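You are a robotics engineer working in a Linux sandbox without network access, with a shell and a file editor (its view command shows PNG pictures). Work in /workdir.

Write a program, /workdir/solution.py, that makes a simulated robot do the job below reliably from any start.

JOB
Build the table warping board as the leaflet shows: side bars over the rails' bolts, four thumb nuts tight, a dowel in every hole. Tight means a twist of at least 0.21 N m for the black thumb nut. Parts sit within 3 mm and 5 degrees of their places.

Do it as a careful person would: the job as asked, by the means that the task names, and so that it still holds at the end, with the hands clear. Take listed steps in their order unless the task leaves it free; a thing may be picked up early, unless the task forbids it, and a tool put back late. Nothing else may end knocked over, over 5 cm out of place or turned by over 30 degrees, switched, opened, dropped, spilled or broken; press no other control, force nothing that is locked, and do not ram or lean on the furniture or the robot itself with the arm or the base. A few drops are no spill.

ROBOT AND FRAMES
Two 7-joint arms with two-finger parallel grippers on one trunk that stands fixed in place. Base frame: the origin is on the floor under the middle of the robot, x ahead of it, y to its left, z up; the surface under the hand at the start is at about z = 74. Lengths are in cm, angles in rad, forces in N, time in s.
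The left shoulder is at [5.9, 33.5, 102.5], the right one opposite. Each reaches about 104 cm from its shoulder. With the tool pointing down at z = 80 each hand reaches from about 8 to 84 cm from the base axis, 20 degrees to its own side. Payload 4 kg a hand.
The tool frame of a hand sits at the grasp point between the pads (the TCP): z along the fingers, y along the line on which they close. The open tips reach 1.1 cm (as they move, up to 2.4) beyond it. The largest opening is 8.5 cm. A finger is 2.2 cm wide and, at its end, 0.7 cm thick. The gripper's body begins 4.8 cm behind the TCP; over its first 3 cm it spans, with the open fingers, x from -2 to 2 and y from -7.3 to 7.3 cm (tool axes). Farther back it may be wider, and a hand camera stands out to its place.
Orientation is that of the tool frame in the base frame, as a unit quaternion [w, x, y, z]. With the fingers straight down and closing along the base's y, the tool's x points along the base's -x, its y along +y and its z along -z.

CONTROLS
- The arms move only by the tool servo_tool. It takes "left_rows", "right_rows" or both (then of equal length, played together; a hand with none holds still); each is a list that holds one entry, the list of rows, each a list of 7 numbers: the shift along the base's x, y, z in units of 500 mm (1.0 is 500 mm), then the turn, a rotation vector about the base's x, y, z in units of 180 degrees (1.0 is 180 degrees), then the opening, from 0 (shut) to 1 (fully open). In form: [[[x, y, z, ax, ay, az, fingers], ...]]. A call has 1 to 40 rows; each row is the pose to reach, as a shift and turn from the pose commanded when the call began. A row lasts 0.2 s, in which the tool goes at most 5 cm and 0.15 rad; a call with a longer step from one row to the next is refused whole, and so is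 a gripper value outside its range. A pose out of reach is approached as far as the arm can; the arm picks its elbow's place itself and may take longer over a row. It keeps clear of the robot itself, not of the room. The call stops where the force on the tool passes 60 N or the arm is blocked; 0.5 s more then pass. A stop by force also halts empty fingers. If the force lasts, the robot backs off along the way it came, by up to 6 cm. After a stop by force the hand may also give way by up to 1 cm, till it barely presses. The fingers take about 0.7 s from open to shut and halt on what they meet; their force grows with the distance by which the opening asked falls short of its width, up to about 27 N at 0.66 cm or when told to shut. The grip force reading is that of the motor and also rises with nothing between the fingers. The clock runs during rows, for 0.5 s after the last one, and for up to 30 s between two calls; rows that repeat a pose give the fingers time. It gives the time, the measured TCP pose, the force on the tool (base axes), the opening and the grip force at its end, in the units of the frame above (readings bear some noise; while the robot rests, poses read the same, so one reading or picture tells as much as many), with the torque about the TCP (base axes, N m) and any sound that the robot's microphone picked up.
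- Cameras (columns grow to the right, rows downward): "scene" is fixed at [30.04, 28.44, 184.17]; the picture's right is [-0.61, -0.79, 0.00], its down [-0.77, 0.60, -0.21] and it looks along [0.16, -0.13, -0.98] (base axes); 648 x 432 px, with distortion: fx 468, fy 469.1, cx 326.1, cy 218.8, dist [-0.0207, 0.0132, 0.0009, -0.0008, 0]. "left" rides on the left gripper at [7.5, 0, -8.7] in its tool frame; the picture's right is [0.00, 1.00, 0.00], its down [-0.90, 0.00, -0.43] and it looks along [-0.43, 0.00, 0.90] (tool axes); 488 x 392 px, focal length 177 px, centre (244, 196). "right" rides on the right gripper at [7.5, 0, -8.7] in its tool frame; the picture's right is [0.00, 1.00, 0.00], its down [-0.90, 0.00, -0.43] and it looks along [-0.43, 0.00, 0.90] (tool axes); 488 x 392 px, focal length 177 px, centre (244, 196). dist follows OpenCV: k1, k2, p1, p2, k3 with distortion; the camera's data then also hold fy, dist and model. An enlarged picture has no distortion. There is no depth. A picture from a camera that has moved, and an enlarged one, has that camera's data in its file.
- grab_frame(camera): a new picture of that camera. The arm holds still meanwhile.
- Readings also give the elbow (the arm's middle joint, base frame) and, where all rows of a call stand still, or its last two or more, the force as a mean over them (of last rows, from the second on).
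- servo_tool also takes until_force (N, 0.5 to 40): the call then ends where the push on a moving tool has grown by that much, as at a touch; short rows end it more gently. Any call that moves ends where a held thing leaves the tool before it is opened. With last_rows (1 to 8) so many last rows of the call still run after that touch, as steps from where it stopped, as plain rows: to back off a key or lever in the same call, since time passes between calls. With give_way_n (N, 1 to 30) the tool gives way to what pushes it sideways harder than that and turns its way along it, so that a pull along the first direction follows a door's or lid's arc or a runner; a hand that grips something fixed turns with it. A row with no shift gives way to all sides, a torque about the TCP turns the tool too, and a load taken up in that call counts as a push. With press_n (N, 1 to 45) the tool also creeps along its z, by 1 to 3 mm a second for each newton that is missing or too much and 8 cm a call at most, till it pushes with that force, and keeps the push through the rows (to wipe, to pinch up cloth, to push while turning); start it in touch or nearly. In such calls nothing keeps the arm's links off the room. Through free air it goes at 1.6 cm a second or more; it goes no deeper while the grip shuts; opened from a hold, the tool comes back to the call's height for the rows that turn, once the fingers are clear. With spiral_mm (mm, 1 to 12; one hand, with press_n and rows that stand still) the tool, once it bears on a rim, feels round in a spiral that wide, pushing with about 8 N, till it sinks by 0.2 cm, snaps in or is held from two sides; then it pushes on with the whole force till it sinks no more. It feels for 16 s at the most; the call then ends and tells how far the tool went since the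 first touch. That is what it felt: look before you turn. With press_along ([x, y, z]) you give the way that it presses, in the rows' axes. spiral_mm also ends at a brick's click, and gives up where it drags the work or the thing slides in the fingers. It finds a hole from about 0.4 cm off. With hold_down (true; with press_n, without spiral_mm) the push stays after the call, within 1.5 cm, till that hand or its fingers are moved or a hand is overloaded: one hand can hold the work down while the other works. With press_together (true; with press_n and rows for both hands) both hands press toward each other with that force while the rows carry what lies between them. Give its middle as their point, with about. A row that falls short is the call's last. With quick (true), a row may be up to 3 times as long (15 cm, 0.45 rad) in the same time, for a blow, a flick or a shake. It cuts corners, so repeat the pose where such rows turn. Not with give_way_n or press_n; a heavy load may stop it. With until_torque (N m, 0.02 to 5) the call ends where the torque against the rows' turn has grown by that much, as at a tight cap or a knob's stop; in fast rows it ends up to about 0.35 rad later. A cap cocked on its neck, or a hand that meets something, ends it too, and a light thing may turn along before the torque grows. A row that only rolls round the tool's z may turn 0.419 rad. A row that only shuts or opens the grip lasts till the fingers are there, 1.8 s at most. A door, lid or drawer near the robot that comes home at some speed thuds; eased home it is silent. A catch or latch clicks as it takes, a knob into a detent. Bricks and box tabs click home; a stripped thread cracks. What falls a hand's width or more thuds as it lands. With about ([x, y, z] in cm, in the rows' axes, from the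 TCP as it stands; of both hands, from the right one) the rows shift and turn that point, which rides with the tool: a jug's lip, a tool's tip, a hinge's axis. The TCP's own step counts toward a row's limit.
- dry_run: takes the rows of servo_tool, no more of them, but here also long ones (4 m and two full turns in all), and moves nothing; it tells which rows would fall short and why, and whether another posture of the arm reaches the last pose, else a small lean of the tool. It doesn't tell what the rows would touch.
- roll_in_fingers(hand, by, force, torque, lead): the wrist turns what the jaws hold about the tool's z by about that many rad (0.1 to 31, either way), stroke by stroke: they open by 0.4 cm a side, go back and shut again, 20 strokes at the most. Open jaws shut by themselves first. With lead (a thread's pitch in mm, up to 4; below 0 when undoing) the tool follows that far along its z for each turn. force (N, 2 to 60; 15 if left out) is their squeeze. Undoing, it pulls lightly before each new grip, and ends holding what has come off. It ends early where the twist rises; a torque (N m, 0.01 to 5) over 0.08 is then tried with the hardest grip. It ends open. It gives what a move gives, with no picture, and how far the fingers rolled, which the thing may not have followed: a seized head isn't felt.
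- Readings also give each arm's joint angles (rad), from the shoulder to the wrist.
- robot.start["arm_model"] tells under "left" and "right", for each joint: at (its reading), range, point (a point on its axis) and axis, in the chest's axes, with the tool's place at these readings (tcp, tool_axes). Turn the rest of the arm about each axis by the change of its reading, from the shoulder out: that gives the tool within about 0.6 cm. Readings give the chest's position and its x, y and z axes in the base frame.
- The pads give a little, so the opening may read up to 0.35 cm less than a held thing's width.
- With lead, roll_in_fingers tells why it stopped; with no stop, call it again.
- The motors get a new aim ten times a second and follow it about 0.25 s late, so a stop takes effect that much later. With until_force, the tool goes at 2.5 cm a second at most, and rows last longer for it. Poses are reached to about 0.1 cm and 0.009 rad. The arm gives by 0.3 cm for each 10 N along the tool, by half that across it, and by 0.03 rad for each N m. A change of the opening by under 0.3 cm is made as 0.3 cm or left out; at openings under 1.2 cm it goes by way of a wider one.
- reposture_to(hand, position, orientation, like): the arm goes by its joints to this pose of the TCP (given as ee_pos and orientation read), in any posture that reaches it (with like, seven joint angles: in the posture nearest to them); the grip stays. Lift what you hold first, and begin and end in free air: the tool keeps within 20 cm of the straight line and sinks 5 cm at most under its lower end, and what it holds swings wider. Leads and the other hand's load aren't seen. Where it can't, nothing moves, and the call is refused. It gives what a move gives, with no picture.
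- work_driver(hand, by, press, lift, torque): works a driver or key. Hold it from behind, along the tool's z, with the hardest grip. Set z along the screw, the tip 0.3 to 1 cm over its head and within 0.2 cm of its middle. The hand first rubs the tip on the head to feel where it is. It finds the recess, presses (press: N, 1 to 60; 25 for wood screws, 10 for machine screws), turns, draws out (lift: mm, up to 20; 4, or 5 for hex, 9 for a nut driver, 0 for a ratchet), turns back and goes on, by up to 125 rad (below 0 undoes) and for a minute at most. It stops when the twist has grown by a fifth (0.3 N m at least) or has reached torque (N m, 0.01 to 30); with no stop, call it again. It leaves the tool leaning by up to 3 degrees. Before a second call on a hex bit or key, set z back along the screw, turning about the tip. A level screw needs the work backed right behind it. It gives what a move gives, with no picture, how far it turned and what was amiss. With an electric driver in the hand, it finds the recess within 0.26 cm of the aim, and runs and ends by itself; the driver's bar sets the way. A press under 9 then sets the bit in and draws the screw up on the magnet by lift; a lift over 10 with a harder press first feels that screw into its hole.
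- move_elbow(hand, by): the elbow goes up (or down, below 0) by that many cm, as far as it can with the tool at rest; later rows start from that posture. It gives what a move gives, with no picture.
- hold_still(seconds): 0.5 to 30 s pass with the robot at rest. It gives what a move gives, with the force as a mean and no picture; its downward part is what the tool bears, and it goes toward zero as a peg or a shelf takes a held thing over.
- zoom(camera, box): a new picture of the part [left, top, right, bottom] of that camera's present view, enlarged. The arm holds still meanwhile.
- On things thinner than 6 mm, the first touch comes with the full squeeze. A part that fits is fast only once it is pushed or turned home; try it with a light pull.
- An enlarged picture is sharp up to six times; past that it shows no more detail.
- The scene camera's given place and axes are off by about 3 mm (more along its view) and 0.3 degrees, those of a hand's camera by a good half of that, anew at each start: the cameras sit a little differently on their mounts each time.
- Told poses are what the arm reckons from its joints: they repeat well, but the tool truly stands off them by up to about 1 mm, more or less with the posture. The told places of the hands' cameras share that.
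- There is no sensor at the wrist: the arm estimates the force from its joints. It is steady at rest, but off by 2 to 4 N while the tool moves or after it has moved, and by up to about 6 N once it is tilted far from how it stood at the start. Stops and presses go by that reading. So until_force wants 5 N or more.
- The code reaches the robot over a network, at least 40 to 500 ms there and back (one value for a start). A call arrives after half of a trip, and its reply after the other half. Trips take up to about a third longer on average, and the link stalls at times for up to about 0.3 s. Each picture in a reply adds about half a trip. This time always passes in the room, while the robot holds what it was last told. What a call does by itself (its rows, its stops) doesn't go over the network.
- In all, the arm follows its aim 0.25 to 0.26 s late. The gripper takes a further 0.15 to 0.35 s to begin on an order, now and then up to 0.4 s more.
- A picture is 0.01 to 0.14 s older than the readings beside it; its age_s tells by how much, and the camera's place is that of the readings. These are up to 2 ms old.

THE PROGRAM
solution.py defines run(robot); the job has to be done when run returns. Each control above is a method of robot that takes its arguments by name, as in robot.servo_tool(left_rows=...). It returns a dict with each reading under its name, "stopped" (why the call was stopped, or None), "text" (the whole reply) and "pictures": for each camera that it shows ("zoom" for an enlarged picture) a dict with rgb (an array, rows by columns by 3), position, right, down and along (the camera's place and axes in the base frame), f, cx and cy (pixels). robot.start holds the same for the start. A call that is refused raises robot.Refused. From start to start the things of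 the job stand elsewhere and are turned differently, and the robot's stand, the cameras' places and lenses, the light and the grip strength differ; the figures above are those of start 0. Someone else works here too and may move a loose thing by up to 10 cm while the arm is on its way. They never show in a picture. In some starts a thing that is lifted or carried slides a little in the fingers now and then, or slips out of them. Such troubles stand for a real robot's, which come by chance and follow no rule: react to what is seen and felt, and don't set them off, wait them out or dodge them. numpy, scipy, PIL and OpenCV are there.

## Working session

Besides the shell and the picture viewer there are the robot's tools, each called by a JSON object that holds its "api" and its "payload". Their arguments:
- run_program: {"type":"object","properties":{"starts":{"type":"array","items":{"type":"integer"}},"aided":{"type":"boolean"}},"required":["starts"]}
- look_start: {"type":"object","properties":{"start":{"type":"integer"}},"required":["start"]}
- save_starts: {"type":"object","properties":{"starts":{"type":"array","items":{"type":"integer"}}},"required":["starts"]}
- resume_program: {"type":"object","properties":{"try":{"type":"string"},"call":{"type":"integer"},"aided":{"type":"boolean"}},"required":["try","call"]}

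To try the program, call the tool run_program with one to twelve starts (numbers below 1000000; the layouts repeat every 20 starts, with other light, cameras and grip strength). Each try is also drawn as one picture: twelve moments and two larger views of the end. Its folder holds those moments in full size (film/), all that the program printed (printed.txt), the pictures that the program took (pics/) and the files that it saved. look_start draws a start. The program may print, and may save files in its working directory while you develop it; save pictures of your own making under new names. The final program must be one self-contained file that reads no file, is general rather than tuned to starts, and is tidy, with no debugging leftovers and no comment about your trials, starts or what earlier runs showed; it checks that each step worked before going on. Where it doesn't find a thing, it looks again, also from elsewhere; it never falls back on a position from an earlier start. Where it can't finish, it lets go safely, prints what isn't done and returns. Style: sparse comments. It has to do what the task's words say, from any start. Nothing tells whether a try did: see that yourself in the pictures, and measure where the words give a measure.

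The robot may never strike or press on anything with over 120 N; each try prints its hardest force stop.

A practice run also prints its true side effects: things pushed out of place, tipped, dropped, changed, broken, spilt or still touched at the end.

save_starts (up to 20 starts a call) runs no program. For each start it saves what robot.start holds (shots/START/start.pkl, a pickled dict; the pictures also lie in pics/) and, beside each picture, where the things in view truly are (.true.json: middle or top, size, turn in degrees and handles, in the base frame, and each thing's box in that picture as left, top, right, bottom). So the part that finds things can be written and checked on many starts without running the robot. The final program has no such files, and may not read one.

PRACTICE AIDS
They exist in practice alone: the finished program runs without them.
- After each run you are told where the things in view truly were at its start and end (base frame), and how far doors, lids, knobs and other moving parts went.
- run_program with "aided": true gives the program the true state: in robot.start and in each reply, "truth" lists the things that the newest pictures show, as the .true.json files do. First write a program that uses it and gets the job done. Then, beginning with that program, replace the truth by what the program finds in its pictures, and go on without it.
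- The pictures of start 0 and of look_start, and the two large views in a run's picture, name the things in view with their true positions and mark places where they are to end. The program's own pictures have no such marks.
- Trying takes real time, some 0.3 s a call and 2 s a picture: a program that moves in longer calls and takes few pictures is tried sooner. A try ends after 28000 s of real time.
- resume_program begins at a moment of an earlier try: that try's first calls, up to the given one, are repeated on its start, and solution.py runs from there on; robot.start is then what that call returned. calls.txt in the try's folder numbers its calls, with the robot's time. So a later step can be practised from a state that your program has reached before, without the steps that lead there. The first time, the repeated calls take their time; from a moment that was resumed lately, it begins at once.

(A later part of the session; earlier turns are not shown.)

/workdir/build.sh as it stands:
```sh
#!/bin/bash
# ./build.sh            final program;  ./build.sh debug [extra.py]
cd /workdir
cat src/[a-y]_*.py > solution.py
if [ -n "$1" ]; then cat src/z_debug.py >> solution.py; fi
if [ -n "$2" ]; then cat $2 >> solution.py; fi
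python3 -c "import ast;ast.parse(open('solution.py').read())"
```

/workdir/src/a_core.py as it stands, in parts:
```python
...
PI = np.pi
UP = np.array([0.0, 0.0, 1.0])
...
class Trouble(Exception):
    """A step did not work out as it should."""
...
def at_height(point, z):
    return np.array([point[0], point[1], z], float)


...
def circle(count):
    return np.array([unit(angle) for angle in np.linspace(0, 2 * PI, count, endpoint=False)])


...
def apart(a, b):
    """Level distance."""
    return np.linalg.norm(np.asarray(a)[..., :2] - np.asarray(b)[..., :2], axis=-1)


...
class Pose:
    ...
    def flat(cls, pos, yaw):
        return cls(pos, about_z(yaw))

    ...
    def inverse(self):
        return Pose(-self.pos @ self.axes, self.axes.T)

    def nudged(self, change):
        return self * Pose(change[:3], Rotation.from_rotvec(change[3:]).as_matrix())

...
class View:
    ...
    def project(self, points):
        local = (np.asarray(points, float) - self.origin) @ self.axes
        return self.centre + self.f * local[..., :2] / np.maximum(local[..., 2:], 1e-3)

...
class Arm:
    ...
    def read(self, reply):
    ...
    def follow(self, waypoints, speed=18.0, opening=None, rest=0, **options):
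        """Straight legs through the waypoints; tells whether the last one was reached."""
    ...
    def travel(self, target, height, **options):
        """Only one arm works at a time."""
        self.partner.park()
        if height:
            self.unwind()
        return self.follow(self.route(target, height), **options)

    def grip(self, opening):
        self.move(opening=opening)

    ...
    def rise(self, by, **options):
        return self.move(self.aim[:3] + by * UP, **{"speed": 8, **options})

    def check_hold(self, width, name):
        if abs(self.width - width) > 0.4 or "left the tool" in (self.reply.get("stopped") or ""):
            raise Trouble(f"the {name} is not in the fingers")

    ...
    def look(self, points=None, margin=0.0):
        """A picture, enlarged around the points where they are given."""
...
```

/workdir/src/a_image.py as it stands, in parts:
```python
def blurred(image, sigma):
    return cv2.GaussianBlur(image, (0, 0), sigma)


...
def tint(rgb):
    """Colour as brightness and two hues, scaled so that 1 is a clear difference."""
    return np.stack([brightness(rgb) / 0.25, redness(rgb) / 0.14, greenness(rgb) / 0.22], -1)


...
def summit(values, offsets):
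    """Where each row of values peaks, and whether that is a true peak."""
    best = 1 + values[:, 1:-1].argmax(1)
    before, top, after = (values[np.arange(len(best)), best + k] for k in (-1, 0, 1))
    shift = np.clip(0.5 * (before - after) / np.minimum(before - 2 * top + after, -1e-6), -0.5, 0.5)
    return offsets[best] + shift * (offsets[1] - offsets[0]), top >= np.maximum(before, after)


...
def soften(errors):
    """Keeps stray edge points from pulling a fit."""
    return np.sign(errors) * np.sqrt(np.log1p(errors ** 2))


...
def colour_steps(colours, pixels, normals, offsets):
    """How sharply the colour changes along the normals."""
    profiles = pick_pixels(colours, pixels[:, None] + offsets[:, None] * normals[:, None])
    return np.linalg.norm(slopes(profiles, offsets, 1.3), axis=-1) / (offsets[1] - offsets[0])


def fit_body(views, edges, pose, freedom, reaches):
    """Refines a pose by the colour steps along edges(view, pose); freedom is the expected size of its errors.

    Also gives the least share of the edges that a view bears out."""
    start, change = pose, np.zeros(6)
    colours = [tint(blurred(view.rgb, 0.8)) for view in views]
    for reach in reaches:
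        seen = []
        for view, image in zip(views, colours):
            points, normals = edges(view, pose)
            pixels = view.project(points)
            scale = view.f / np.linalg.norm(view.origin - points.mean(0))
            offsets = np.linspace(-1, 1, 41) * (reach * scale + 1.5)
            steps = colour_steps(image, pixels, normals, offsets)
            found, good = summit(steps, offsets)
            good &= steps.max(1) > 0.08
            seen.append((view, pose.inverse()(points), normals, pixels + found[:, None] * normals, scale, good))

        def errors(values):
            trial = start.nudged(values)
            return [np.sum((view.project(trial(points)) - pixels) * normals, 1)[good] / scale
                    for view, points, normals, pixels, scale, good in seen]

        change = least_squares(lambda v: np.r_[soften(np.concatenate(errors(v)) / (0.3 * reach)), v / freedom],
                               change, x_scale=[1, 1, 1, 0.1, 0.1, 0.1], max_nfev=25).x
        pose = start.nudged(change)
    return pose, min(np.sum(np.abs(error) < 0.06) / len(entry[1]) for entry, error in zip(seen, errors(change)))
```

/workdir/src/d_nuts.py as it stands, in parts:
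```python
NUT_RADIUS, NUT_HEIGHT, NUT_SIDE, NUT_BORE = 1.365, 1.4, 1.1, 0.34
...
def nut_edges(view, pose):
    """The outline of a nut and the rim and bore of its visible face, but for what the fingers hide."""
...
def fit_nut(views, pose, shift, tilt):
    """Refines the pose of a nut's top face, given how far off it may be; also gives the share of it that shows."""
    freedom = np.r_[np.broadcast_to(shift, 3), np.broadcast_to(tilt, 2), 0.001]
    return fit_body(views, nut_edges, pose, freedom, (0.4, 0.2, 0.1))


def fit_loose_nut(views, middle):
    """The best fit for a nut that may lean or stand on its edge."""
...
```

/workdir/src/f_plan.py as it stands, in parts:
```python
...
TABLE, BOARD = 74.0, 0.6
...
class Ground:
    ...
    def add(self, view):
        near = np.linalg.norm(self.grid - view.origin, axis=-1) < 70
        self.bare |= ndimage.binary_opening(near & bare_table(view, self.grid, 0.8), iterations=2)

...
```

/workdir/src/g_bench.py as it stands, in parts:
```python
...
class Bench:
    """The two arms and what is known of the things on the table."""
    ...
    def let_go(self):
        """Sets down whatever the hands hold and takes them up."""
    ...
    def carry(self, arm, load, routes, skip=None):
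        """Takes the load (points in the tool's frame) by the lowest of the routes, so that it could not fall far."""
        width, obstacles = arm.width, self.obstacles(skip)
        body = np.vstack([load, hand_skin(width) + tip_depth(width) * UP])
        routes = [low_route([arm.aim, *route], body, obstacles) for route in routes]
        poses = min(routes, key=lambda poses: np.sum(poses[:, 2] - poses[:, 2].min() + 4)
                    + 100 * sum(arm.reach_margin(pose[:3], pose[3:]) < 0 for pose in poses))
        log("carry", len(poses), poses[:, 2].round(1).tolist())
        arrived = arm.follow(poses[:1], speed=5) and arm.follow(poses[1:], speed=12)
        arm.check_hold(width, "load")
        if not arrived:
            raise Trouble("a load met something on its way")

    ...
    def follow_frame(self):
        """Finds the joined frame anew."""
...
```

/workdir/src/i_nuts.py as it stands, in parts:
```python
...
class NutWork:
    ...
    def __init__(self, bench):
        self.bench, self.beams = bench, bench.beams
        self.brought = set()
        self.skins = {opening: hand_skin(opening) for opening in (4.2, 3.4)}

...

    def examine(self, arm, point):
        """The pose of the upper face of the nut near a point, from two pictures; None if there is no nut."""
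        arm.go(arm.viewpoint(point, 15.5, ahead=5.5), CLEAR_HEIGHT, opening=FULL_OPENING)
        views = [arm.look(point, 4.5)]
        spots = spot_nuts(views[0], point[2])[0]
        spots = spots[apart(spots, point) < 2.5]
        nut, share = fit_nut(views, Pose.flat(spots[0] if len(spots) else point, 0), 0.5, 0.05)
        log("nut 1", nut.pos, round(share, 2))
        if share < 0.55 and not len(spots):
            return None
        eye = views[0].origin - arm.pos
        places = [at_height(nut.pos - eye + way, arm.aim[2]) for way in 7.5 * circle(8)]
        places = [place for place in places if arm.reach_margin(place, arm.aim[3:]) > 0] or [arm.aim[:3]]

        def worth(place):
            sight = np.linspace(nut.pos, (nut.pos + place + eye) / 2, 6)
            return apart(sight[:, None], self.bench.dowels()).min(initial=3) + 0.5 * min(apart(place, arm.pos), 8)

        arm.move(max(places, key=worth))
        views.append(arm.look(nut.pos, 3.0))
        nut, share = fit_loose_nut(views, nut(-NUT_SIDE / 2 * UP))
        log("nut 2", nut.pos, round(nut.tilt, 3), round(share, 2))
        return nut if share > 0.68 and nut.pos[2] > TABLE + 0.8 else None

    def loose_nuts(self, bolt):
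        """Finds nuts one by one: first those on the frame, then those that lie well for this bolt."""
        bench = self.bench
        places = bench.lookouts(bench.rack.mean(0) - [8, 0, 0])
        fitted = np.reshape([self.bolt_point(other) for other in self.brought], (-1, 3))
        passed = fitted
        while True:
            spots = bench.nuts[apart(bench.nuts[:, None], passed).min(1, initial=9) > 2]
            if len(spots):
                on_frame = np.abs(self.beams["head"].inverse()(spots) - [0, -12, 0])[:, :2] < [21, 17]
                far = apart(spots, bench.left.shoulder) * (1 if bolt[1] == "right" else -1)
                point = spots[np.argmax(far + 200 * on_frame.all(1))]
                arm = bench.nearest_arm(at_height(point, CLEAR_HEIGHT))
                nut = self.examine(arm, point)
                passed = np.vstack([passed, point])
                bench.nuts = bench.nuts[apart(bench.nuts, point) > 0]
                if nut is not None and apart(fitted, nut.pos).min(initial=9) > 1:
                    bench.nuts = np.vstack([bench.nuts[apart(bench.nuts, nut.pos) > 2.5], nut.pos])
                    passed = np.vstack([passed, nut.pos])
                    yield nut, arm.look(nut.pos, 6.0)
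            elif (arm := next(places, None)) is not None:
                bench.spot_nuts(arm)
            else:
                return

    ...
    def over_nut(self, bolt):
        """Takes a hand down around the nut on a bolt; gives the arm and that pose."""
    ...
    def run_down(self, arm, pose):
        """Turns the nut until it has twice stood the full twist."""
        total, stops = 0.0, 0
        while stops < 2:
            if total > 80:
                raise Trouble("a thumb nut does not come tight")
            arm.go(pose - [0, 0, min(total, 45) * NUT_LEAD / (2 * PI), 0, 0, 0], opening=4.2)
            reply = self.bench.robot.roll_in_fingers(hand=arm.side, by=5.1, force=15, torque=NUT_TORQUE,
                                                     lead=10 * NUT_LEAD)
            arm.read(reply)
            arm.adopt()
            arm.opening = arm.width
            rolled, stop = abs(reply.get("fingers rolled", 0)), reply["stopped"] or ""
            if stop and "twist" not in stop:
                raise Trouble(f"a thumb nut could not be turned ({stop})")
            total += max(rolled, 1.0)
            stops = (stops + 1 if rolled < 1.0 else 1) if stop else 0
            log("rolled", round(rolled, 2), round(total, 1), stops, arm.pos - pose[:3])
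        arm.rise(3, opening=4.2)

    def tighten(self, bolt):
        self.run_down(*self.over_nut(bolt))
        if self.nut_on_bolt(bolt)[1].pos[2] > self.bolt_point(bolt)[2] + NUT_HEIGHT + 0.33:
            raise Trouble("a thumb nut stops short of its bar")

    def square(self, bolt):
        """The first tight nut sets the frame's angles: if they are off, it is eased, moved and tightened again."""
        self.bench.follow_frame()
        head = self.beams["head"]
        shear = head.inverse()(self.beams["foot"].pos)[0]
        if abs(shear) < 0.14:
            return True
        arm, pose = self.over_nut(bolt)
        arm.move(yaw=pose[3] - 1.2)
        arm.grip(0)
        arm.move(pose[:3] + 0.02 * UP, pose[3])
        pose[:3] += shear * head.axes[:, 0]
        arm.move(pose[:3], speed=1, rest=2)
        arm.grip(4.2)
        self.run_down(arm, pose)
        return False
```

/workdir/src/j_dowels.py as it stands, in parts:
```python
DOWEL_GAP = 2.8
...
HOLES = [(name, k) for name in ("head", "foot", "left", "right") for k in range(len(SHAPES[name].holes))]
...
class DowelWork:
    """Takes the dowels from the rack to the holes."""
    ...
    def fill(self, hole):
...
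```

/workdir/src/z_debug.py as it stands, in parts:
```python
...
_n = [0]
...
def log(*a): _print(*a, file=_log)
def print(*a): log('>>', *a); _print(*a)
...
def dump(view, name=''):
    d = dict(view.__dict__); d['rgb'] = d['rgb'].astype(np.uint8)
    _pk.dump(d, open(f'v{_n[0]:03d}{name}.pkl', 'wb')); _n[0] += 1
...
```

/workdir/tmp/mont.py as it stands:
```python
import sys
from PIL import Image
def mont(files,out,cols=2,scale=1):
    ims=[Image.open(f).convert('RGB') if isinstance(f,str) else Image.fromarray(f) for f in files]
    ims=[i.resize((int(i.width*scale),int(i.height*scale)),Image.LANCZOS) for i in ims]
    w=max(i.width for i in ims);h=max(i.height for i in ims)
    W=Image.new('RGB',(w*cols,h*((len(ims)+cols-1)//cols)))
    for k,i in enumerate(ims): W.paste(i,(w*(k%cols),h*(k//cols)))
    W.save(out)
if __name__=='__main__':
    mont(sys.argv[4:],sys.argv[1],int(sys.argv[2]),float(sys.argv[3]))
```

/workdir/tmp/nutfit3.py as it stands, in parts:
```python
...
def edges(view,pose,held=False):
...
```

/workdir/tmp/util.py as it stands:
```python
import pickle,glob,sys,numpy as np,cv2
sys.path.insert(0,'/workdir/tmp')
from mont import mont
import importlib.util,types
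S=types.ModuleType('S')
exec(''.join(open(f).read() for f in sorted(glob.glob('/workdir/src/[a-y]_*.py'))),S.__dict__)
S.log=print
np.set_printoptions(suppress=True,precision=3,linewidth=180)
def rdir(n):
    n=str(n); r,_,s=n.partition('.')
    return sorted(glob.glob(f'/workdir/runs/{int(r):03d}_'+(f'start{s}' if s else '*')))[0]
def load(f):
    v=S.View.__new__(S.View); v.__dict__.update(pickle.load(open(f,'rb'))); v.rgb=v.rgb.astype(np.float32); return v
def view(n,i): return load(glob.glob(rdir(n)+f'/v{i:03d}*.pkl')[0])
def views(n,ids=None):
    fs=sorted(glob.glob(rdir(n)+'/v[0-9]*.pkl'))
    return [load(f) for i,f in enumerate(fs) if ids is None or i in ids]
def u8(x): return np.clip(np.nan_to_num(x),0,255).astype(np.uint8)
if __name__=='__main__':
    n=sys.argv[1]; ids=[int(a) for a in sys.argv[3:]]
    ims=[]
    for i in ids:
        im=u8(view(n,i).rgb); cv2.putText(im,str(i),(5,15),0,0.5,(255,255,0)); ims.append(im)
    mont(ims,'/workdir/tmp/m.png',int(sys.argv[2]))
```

View /workdir/tmp/m.png

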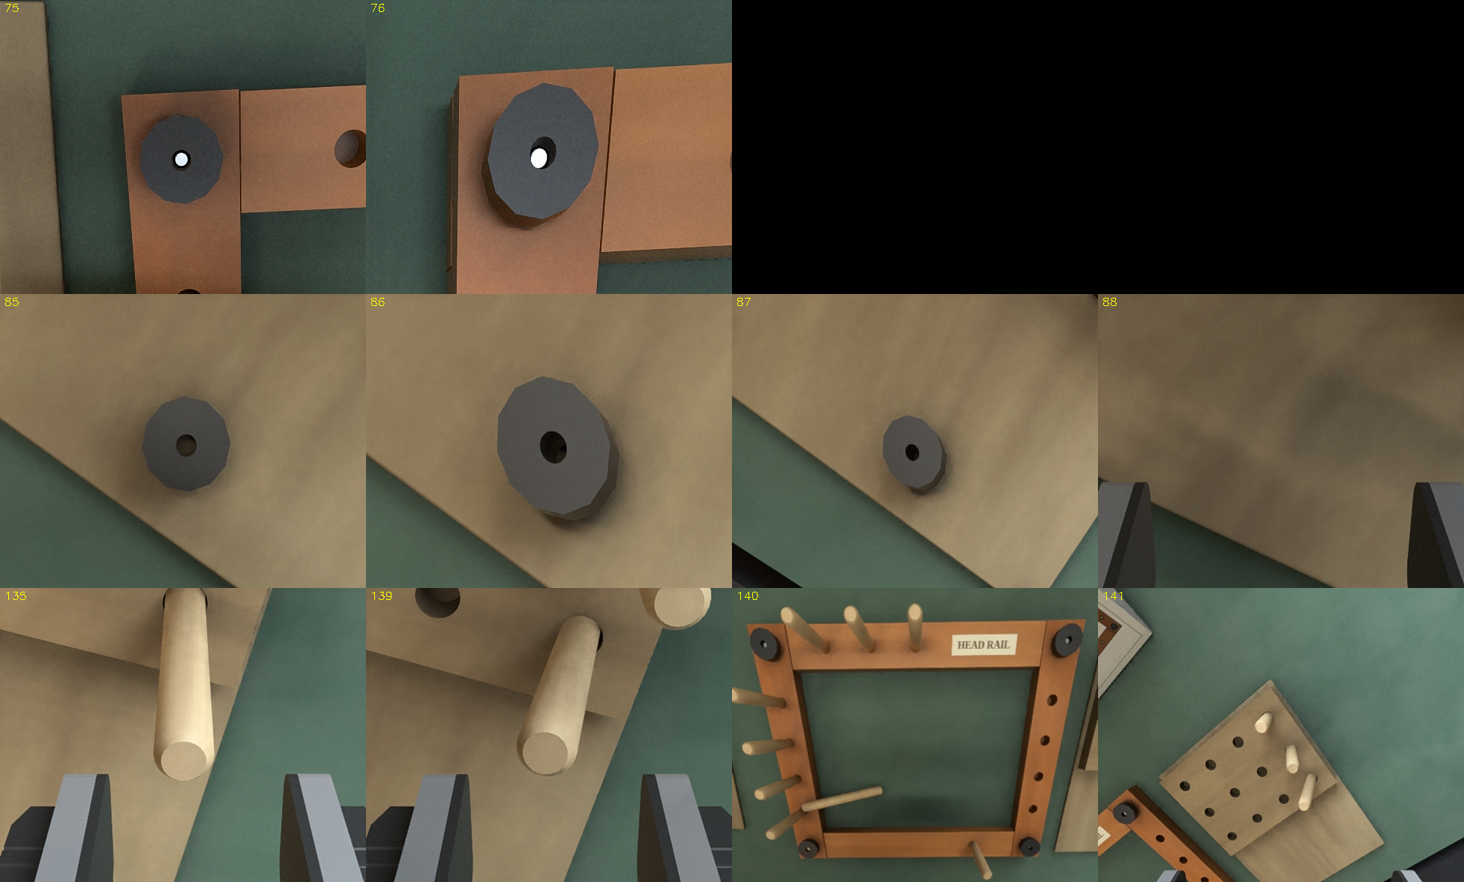

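```bash
cd /workdir
python3 - <<'E'
import re
p='src/i_nuts.py'; s=open(p).read()
s=s.replace("""        self.brought = set()
""","""        self.brought, self.threaded = set(), set()
""")
s=s.replace("""        nut, share = fit_nut(views, Pose.flat(spots[0] if len(spots) else point, 0), 0.5, 0.05)
        log("nut 1", nut.pos, round(share, 2))
        if share < 0.55 and not len(spots):""","""        nut, first_share = fit_nut(views, Pose.flat(spots[0] if len(spots) else point, 0), 0.5, 0.05)
        log("nut 1", nut.pos, round(first_share, 2))
        if first_share < 0.55 and not len(spots):""")
s=s.replace("""        nut, share = fit_loose_nut(views, nut(-NUT_SIDE / 2 * UP))
        log("nut 2", nut.pos, round(nut.tilt, 3), round(share, 2))
        return nut if share > 0.68 and nut.pos[2] > TABLE + 0.8 else None""","""        nut, share = fit_nut(views, nut, 0.5, 0.01) if level else fit_loose_nut(views, nut(-NUT_SIDE / 2 * UP))
        log("nut 2", nut.pos, round(nut.tilt, 3), round(share, 2))
        return nut if max(share, first_share) > 0.68 and share > 0.5 and nut.pos[2] > TABLE + 0.8 else None""")
s=s.replace("def examine(self, arm, point):","def examine(self, arm, point, level=False):")
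s=s.replace("""        nut = self.examine(arm, point)
        if nut is None or apart(nut.pos, point) > 1.1 or abs(nut.pos[2] - point[2]) > 0.65 or nut.tilt > 0.25:
            self.brought.discard(bolt)
""","""        nut = self.examine(arm, point, level=True)
        if nut is None or apart(nut.pos, point) > 1.1 or abs(nut.pos[2] - point[2]) > 0.8:
            if bolt not in self.threaded:
                self.brought.discard(bolt)
""")
s=s.replace('''        """Turns the nut until it has twice stood the full twist."""
        total, stops = 0.0, 0
        while stops < 2:
            if total > 80:
                raise Trouble("a thumb nut does not come tight")
''','''        """Turns the nut until it has twice stood the full twist; tells whether it came to that."""
        total, stops = 0.0, 0
        while stops < 2 and total < 65:
''')
s=s.replace("""        arm.rise(3, opening=4.2)

    def tighten(self, bolt):
        self.run_down(*self.over_nut(bolt))
""","""        arm.rise(3, opening=4.2)
        return stops == 2

    def tighten(self, bolt):
        if not self.run_down(*self.over_nut(bolt)):
            self.brought.discard(bolt)
            raise Trouble("a thumb nut does not come tight")
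        self.threaded.add(bolt)
""")
s=s.replace("""        arm.grip(4.2)
        self.run_down(arm, pose)
        return False""","""        arm.grip(4.2)
        if not self.run_down(arm, pose):
            raise Trouble("a thumb nut does not come tight again")
        return False""")
open(p,'w').write(s)
p='src/g_bench.py'; s=open(p).read()
s=s.replace("""        arrived = arm.follow(poses[:1], speed=5) and arm.follow(poses[1:], speed=12)
        arm.check_hold(width, "load")
        if not arrived:
            raise Trouble("a load met something on its way")""","""        for leg, speed in ((poses[:1], 5), (poses[1:], 12)):
            arrived = arm.follow(leg, speed=speed)
            arm.check_hold(width, "load")
            if not arrived:
                raise Trouble("a load met something on its way")""")
open(p,'w').write(s)
E
cat > tmp/o1.py <<'E'
from util import *
import re
# on-bolt fits offline
for run in ('26.0','26.7','26.19','26.13'):
    L=open(rdir(run)+'/log.txt').read().split('\n')
    last=[]
    for i,l in enumerate(L):
        if l.startswith('  view'): last.append(int(l.split()[1]))
        if l.startswith('nut 1'): n1=np.array(re.findall(r'-?\d+\.?\d*',l[5:])[:3],float)
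        if l.startswith('nut 2') and (L[i+1].startswith('on bolt') or 'not on its bolt' in L[i+1]):
            vs=[view(run,k) for k in last[-2:]]
            nut,sh=S.fit_nut(vs,S.Pose.flat(n1,0),0.5,0.01)
            print(run,last[-1],nut.pos.round(2),round(sh,2),'|',l)
E
cd tmp && python3 o1.py
```

```text
26.0 51 [59.32 -0.41 78.5 ] 0.8 | nut 2 [59.31 -0.4  78.65] 0.232 0.77
26.0 53 [59.3  -0.4  77.76] 0.75 | nut 2 [59.3  -0.41 77.74] 0.022 0.77
26.0 63 [35.17 -0.45 78.36] 0.91 | nut 2 [35.17 -0.45 78.35] 0.027 0.91
26.0 65 [35.1  -0.58 77.91] 0.78 | nut 2 [35.1  -0.57 77.91] 0.046 0.83
26.0 74 [59.24 31.55 78.39] 0.81 | nut 2 [59.24 31.55 78.39] 0.05 0.82
26.0 76 [59.17 31.63 77.81] 0.32 | nut 2 [59.16 31.62 77.76] 0.175 0.6
26.7 58 [52.14 -5.59 78.37] 0.44 | nut 2 [52.13 -5.58 78.43] 0.061 0.58
26.7 71 [52.17 -5.81 78.34] 0.86 | nut 2 [52.17 -5.81 78.33] 0.039 0.87
26.7 73 [52.18 -5.85 77.78] 0.81 | nut 2 [52.18 -5.85 77.77] 0.041 0.83
26.7 76 [52.2  -5.88 77.81] 0.78 | nut 2 [52.21 -5.88 77.79] 0.029 0.81
26.7 87 [28.13 -5.62 78.51] 0.84 | nut 2 [28.13 -5.62 78.52] 0.016 0.84
26.7 89 [27.95 -5.48 77.95] 0.8 | nut 2 [27.95 -5.48 77.96] 0.028 0.79
26.7 98 [52.06 26.48 78.71] 0.82 | nut 2 [52.06 26.48 78.71] 0.028 0.83
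26.7 100 [52.07 26.49 78.03] 0.63 | nut 2 [52.07 26.5  78.06] 0.016 0.67
26.19 58 [54.6   5.03 78.74] 0.73 | nut 2 [54.6   5.02 78.71] 0.064 0.73
26.19 60 [54.62  4.98 78.02] 0.79 | nut 2 [54.62  4.98 78.03] 0.009 0.81
26.19 70 [30.6   4.88 78.57] 0.87 | nut 2 [30.6   4.88 78.57] 0.005 0.87
26.19 72 [30.56  4.77 77.93] 0.79 | nut 2 [30.56  4.77 77.92] 0.06 0.81
26.19 81 [54.53 36.93 78.52] 0.82 | nut 2 [54.53 36.93 78.5 ] 0.034 0.81
26.19 83 [54.48 36.99 77.9 ] 0.84 | nut 2 [54.48 36.99 77.9 ] 0.017 0.84
26.19 92 [30.58 36.8  78.36] 0.89 | nut 2 [30.58 36.81 78.36] 0.038 0.88
26.19 94 [30.53 36.72 77.73] 0.56 | nut 2 [30.52 36.72 77.75] 0.03 0.63
26.13 55 [50.45 -1.27 78.4 ] 0.85 | nut 2 [50.45 -1.27 78.39] 0.043 0.85
26.13 57 [50.45 -1.3  77.71] 0.8 | nut 2 [50.45 -1.3  77.71] 0.039 0.82
26.13 70 [26.63 -1.79 78.33] 0.89 | nut 2 [26.63 -1.79 78.32] 0.067 0.88
26.13 72 [26.62 -1.84 77.79] 0.8 | nut 2 [26.62 -1.84 77.8 ] 0.083 0.85
26.13 81 [50.41 30.32 78.6 ] 0.87 | nut 2 [50.41 30.32 78.59] 0.039 0.87
26.13 83 [50.31 30.38 77.87] 0.82 | nut 2 [50.31 30.39 77.87] 0.076 0.86
26.13 102 [26.45 30.16 78.42] 0.88 | nut 2 [26.45 30.16 78.41] 0.066 0.89
26.13 104 [26.4  30.12 77.72] 0.86 | nut 2 [26.4  30.12 77.72] 0.008 0.86
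```

```bash
cd /workdir/tmp && cat > o2.py <<'E'
from util import *
ims=[]
for run,ids,p in (('26.0',(75,76),[59.13,31.52,77.87]),('26.7',(57,58),[52.19,-5.51,78.32])):
    vs=[view(run,k) for k in ids]
    for v in vs:
        nut,sh=S.fit_nut([v],S.Pose.flat(p,0),(0.5,0.5,0.01),0.01); print(run,nut.pos,sh, v.origin)
    nut,sh=S.fit_nut(vs,S.Pose.flat(p,0),0.5,0.01)
    for v in vs:
        im=u8(v.rgb).copy()
        for q in v.project(S.nut_edges(v,nut)[0]): cv2.circle(im,tuple(np.round(q).astype(int)),1,(255,0,0),-1)
        c=v.project(nut.pos).astype(int); im=im[max(c[1]-130,0):c[1]+130,max(c[0]-130,0):c[0]+130]; ims.append(cv2.resize(im,(360,360)))
mont(ims,'m.png',4)
E
python3 o2.py; grep -B6 -A2 'view 76$' ../runs/026_start0/log.txt | cut -c1-170
```

```text
26.0 [59.132 31.522 77.87 ] 0.8111111111111111 [ 61.14   31.356 102.489]
26.0 [59.156 31.657 77.871] 0.8787878787878788 [ 53.767  36.907 102.452]
26.7 [52.188 -5.515 78.32 ] 0.8764044943820225 [ 53.935  -4.872 102.01 ]
26.7 [52.139 -5.62  78.32 ] 0.92 [ 46.769  -0.322 101.995]
rolled 0.38 39.5 2 [-0.04  0.04 -0.59]
  [1094] l [59.2  31.57 82.13] [221.3  -0.2  -0.1] F [-1.   0.2 -1.5] M [0.15, -0.12, -0.01] w 4.2 j [ 0.2  0.8  0.2  1.5 -0.2  0.9 -0.6] 
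  [1097] l [53.67 31.69 93.63] [177.6  -0.   -0.1] F [-0.6 -1.3 -0.4] M [0.26, -0.02, -0.18] w 8.52 j [ 0.1  0.5  0.   1.6 -0.   1.1  0. ] 
  view 75
nut 1 [59.13 31.52 77.87] 0.8
  [1099] l [46.3  37.23 93.59] [177.7   0.1  -0. ] F [ 0.  -1.1 -1.2] M [0.11, 0.12, 0.14] w 8.52 j [-0.1  0.3  0.1  1.8 -0.   1.   0.2] 
  view 76
nut 2 [59.16 31.62 77.76] 0.175 0.6
TROUBLE the thumb nut is not on its bolt
```

View /workdir/tmp/m.png

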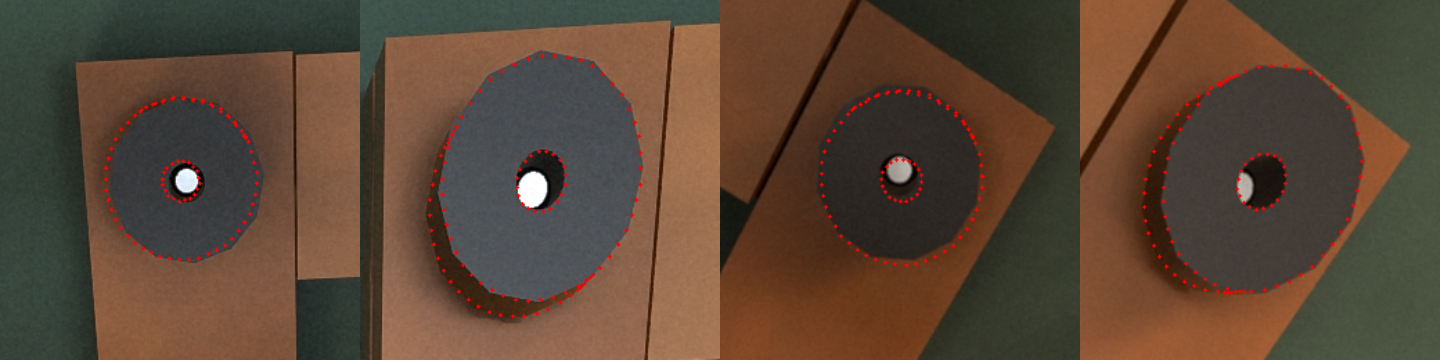

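```bash
cd /workdir && python3 - <<'E'
p='src/a_image.py'; s=open(p).read()
a=s.index('def fit_body')
s=s[:a]+'''def fit_body(views, edges, pose, freedom, reaches):
    """Refines a pose by the colour steps along edges(view, pose); freedom is the expected size of its errors.

    Each of several views may be a little off. Also gives the least share of the edges that a view bears out."""
    freedom = np.r_[freedom, np.full(2 * len(views), 0.04 if len(views) > 1 else 0.0005)]
    start, change = pose, np.zeros(len(freedom))
    colours = [tint(blurred(view.rgb, 0.8)) for view in views]
    for reach in reaches:
        seen = []
        for view, image, shift in zip(views, colours, change[6:].reshape(-1, 2)):
            points, normals = edges(view, pose)
            scale = view.f / np.linalg.norm(view.origin - points.mean(0))
            pixels = view.project(points) + scale * shift
            offsets = np.linspace(-1, 1, 41) * (reach * scale + 1.5)
            steps = colour_steps(image, pixels, normals, offsets)
            found, good = summit(steps, offsets)
            good &= steps.max(1) > 0.08
            seen.append((view, pose.inverse()(points), normals, pixels + found[:, None] * normals, scale, good))

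        def errors(values):
            trial, shifts = start.nudged(values[:6]), values[6:].reshape(-1, 2)
            return [np.sum(((view.project(trial(points)) - pixels) / scale + shift) * normals, 1)[good]
                    for (view, points, normals, pixels, scale, good), shift in zip(seen, shifts)]

        change = least_squares(lambda v: np.r_[soften(np.concatenate(errors(v)) / (0.3 * reach)), v / freedom],
                               change, x_scale=freedom, max_nfev=25).x
        pose = start.nudged(change[:6])
    return pose, min(np.sum(np.abs(error) < 0.06) / len(entry[1]) for entry, error in zip(seen, errors(change)))
'''
open(p,'w').write(s)
E
cd tmp && python3 o1.py | awk '{print $1,$2,$3,$4,$5,$6,$7}' | column -c 200
```

```text
bash: column: command not found
```

```bash
cd /workdir/tmp && python3 o1.py | sed 's/|.*//' | paste - - -
```

```text
26.0 51 [59.32 -0.41 78.52] 0.8 	26.0 53 [59.29 -0.39 77.85] 0.8 	26.0 63 [35.16 -0.45 78.44] 0.92 
26.0 65 [35.11 -0.58 77.91] 0.84 	26.0 74 [59.23 31.56 78.48] 0.84 	26.0 76 [59.15 31.6  77.9 ] 0.8 
26.7 58 [52.15 -5.57 78.34] 0.89 	26.7 71 [52.16 -5.8  78.39] 0.88 	26.7 73 [52.18 -5.84 77.83] 0.81 
26.7 76 [52.21 -5.88 77.81] 0.8 	26.7 87 [28.12 -5.63 78.48] 0.85 	26.7 89 [27.94 -5.49 77.86] 0.79 
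26.7 98 [52.05 26.46 78.54] 0.87 	26.7 100 [52.08 26.47 77.87] 0.78 	26.19 58 [54.59  4.99 78.56] 0.84 
26.19 60 [54.62  4.98 77.98] 0.8 	26.19 70 [30.6   4.88 78.59] 0.84 	26.19 72 [30.55  4.77 77.99] 0.78 
26.19 81 [54.53 36.92 78.5 ] 0.87 	26.19 83 [54.48 36.99 77.93] 0.82 	26.19 92 [30.56 36.82 78.52] 0.86 
26.19 94 [30.52 36.75 77.91] 0.81 	26.13 55 [50.44 -1.27 78.48] 0.84 	26.13 57 [50.43 -1.3  77.88] 0.81 
26.13 70 [26.62 -1.78 78.41] 0.92 	26.13 72 [26.62 -1.84 77.84] 0.87 	26.13 81 [50.41 30.31 78.59] 0.89 
26.13 83 [50.3  30.39 77.97] 0.84 	26.13 102 [26.45 30.16 78.43] 0.9 	26.13 104 [26.38 30.12 77.88] 0.86 
```

```bash
cd /workdir && python3 - <<'E'
p='src/i_nuts.py'; s=open(p).read()
s=s.replace("first_share","share").replace("return nut if max(share, share) > 0.68 and share > 0.5 and","return nut if share > 0.68 and")
open(p,'w').write(s)
E
cat > tmp/t10.py <<'E'

# data: forced dowel drops
_rng = np.random.default_rng()
class Dropped(Exception): pass
_carry = Bench.carry
_phase = [False]
def _drop_carry(self, arm, load, routes, skip=None):
    if not _phase[0] or _rng.random() > 0.5:
        return _carry(self, arm, load, routes, skip)
    f = arm.follow
    def g(poses, **k):
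        if len(poses) < 3: return f(poses, **k)
        n = _rng.integers(1, len(poses) - 1)
        f(poses[:n], **k); f(poses[n:n + 5], opening=DOWEL_GAP, **k)
        raise Dropped
    arm.follow = g
    try: _carry(self, arm, load, routes, skip)
    finally: del arm.follow
Bench.carry = _drop_carry
def _fill_all(self):
    bench = self.bench
    _phase[0] = True
    bench.follow_frame()
    holes = list(HOLES); drops = 0
    for count in range(12):
        try:
            self.fill(holes[0]); holes.pop(0)
        except (Dropped, Trouble) as e:
            log('DROP', repr(e))
            arm = min(bench.arms, key=lambda a: a.pos[2]); place = arm.pos.copy()
            bench.let_go()
            first = _n[0]
            for dx, dy in ((-8, -4), (-8, 5), (0, 0)):
                arm.travel(arm.pose([max(place[0], 38) + dx, place[1] + dy, 102], PI), 100, opening=8.5)
                arm.look(at_height(place, 75), 19)
            r = bench.robot.grab_frame(camera='scene')
            _pk.dump(dict(first=first, truth=r.get('truth'), place=place, rack=bench.rack, standing=bench.standing, rack_body=bench.rack_body, nuts=bench.nuts, beams={k: (p.pos, p.axes) for k, p in bench.beams.items()}), open(f'drop{drops:02d}.pkl', 'wb')); drops += 1
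            if not len(bench.rack): break
DowelWork.fill_all = _fill_all
E
./build.sh d tmp/t10.py
```

```text
(no output)
```

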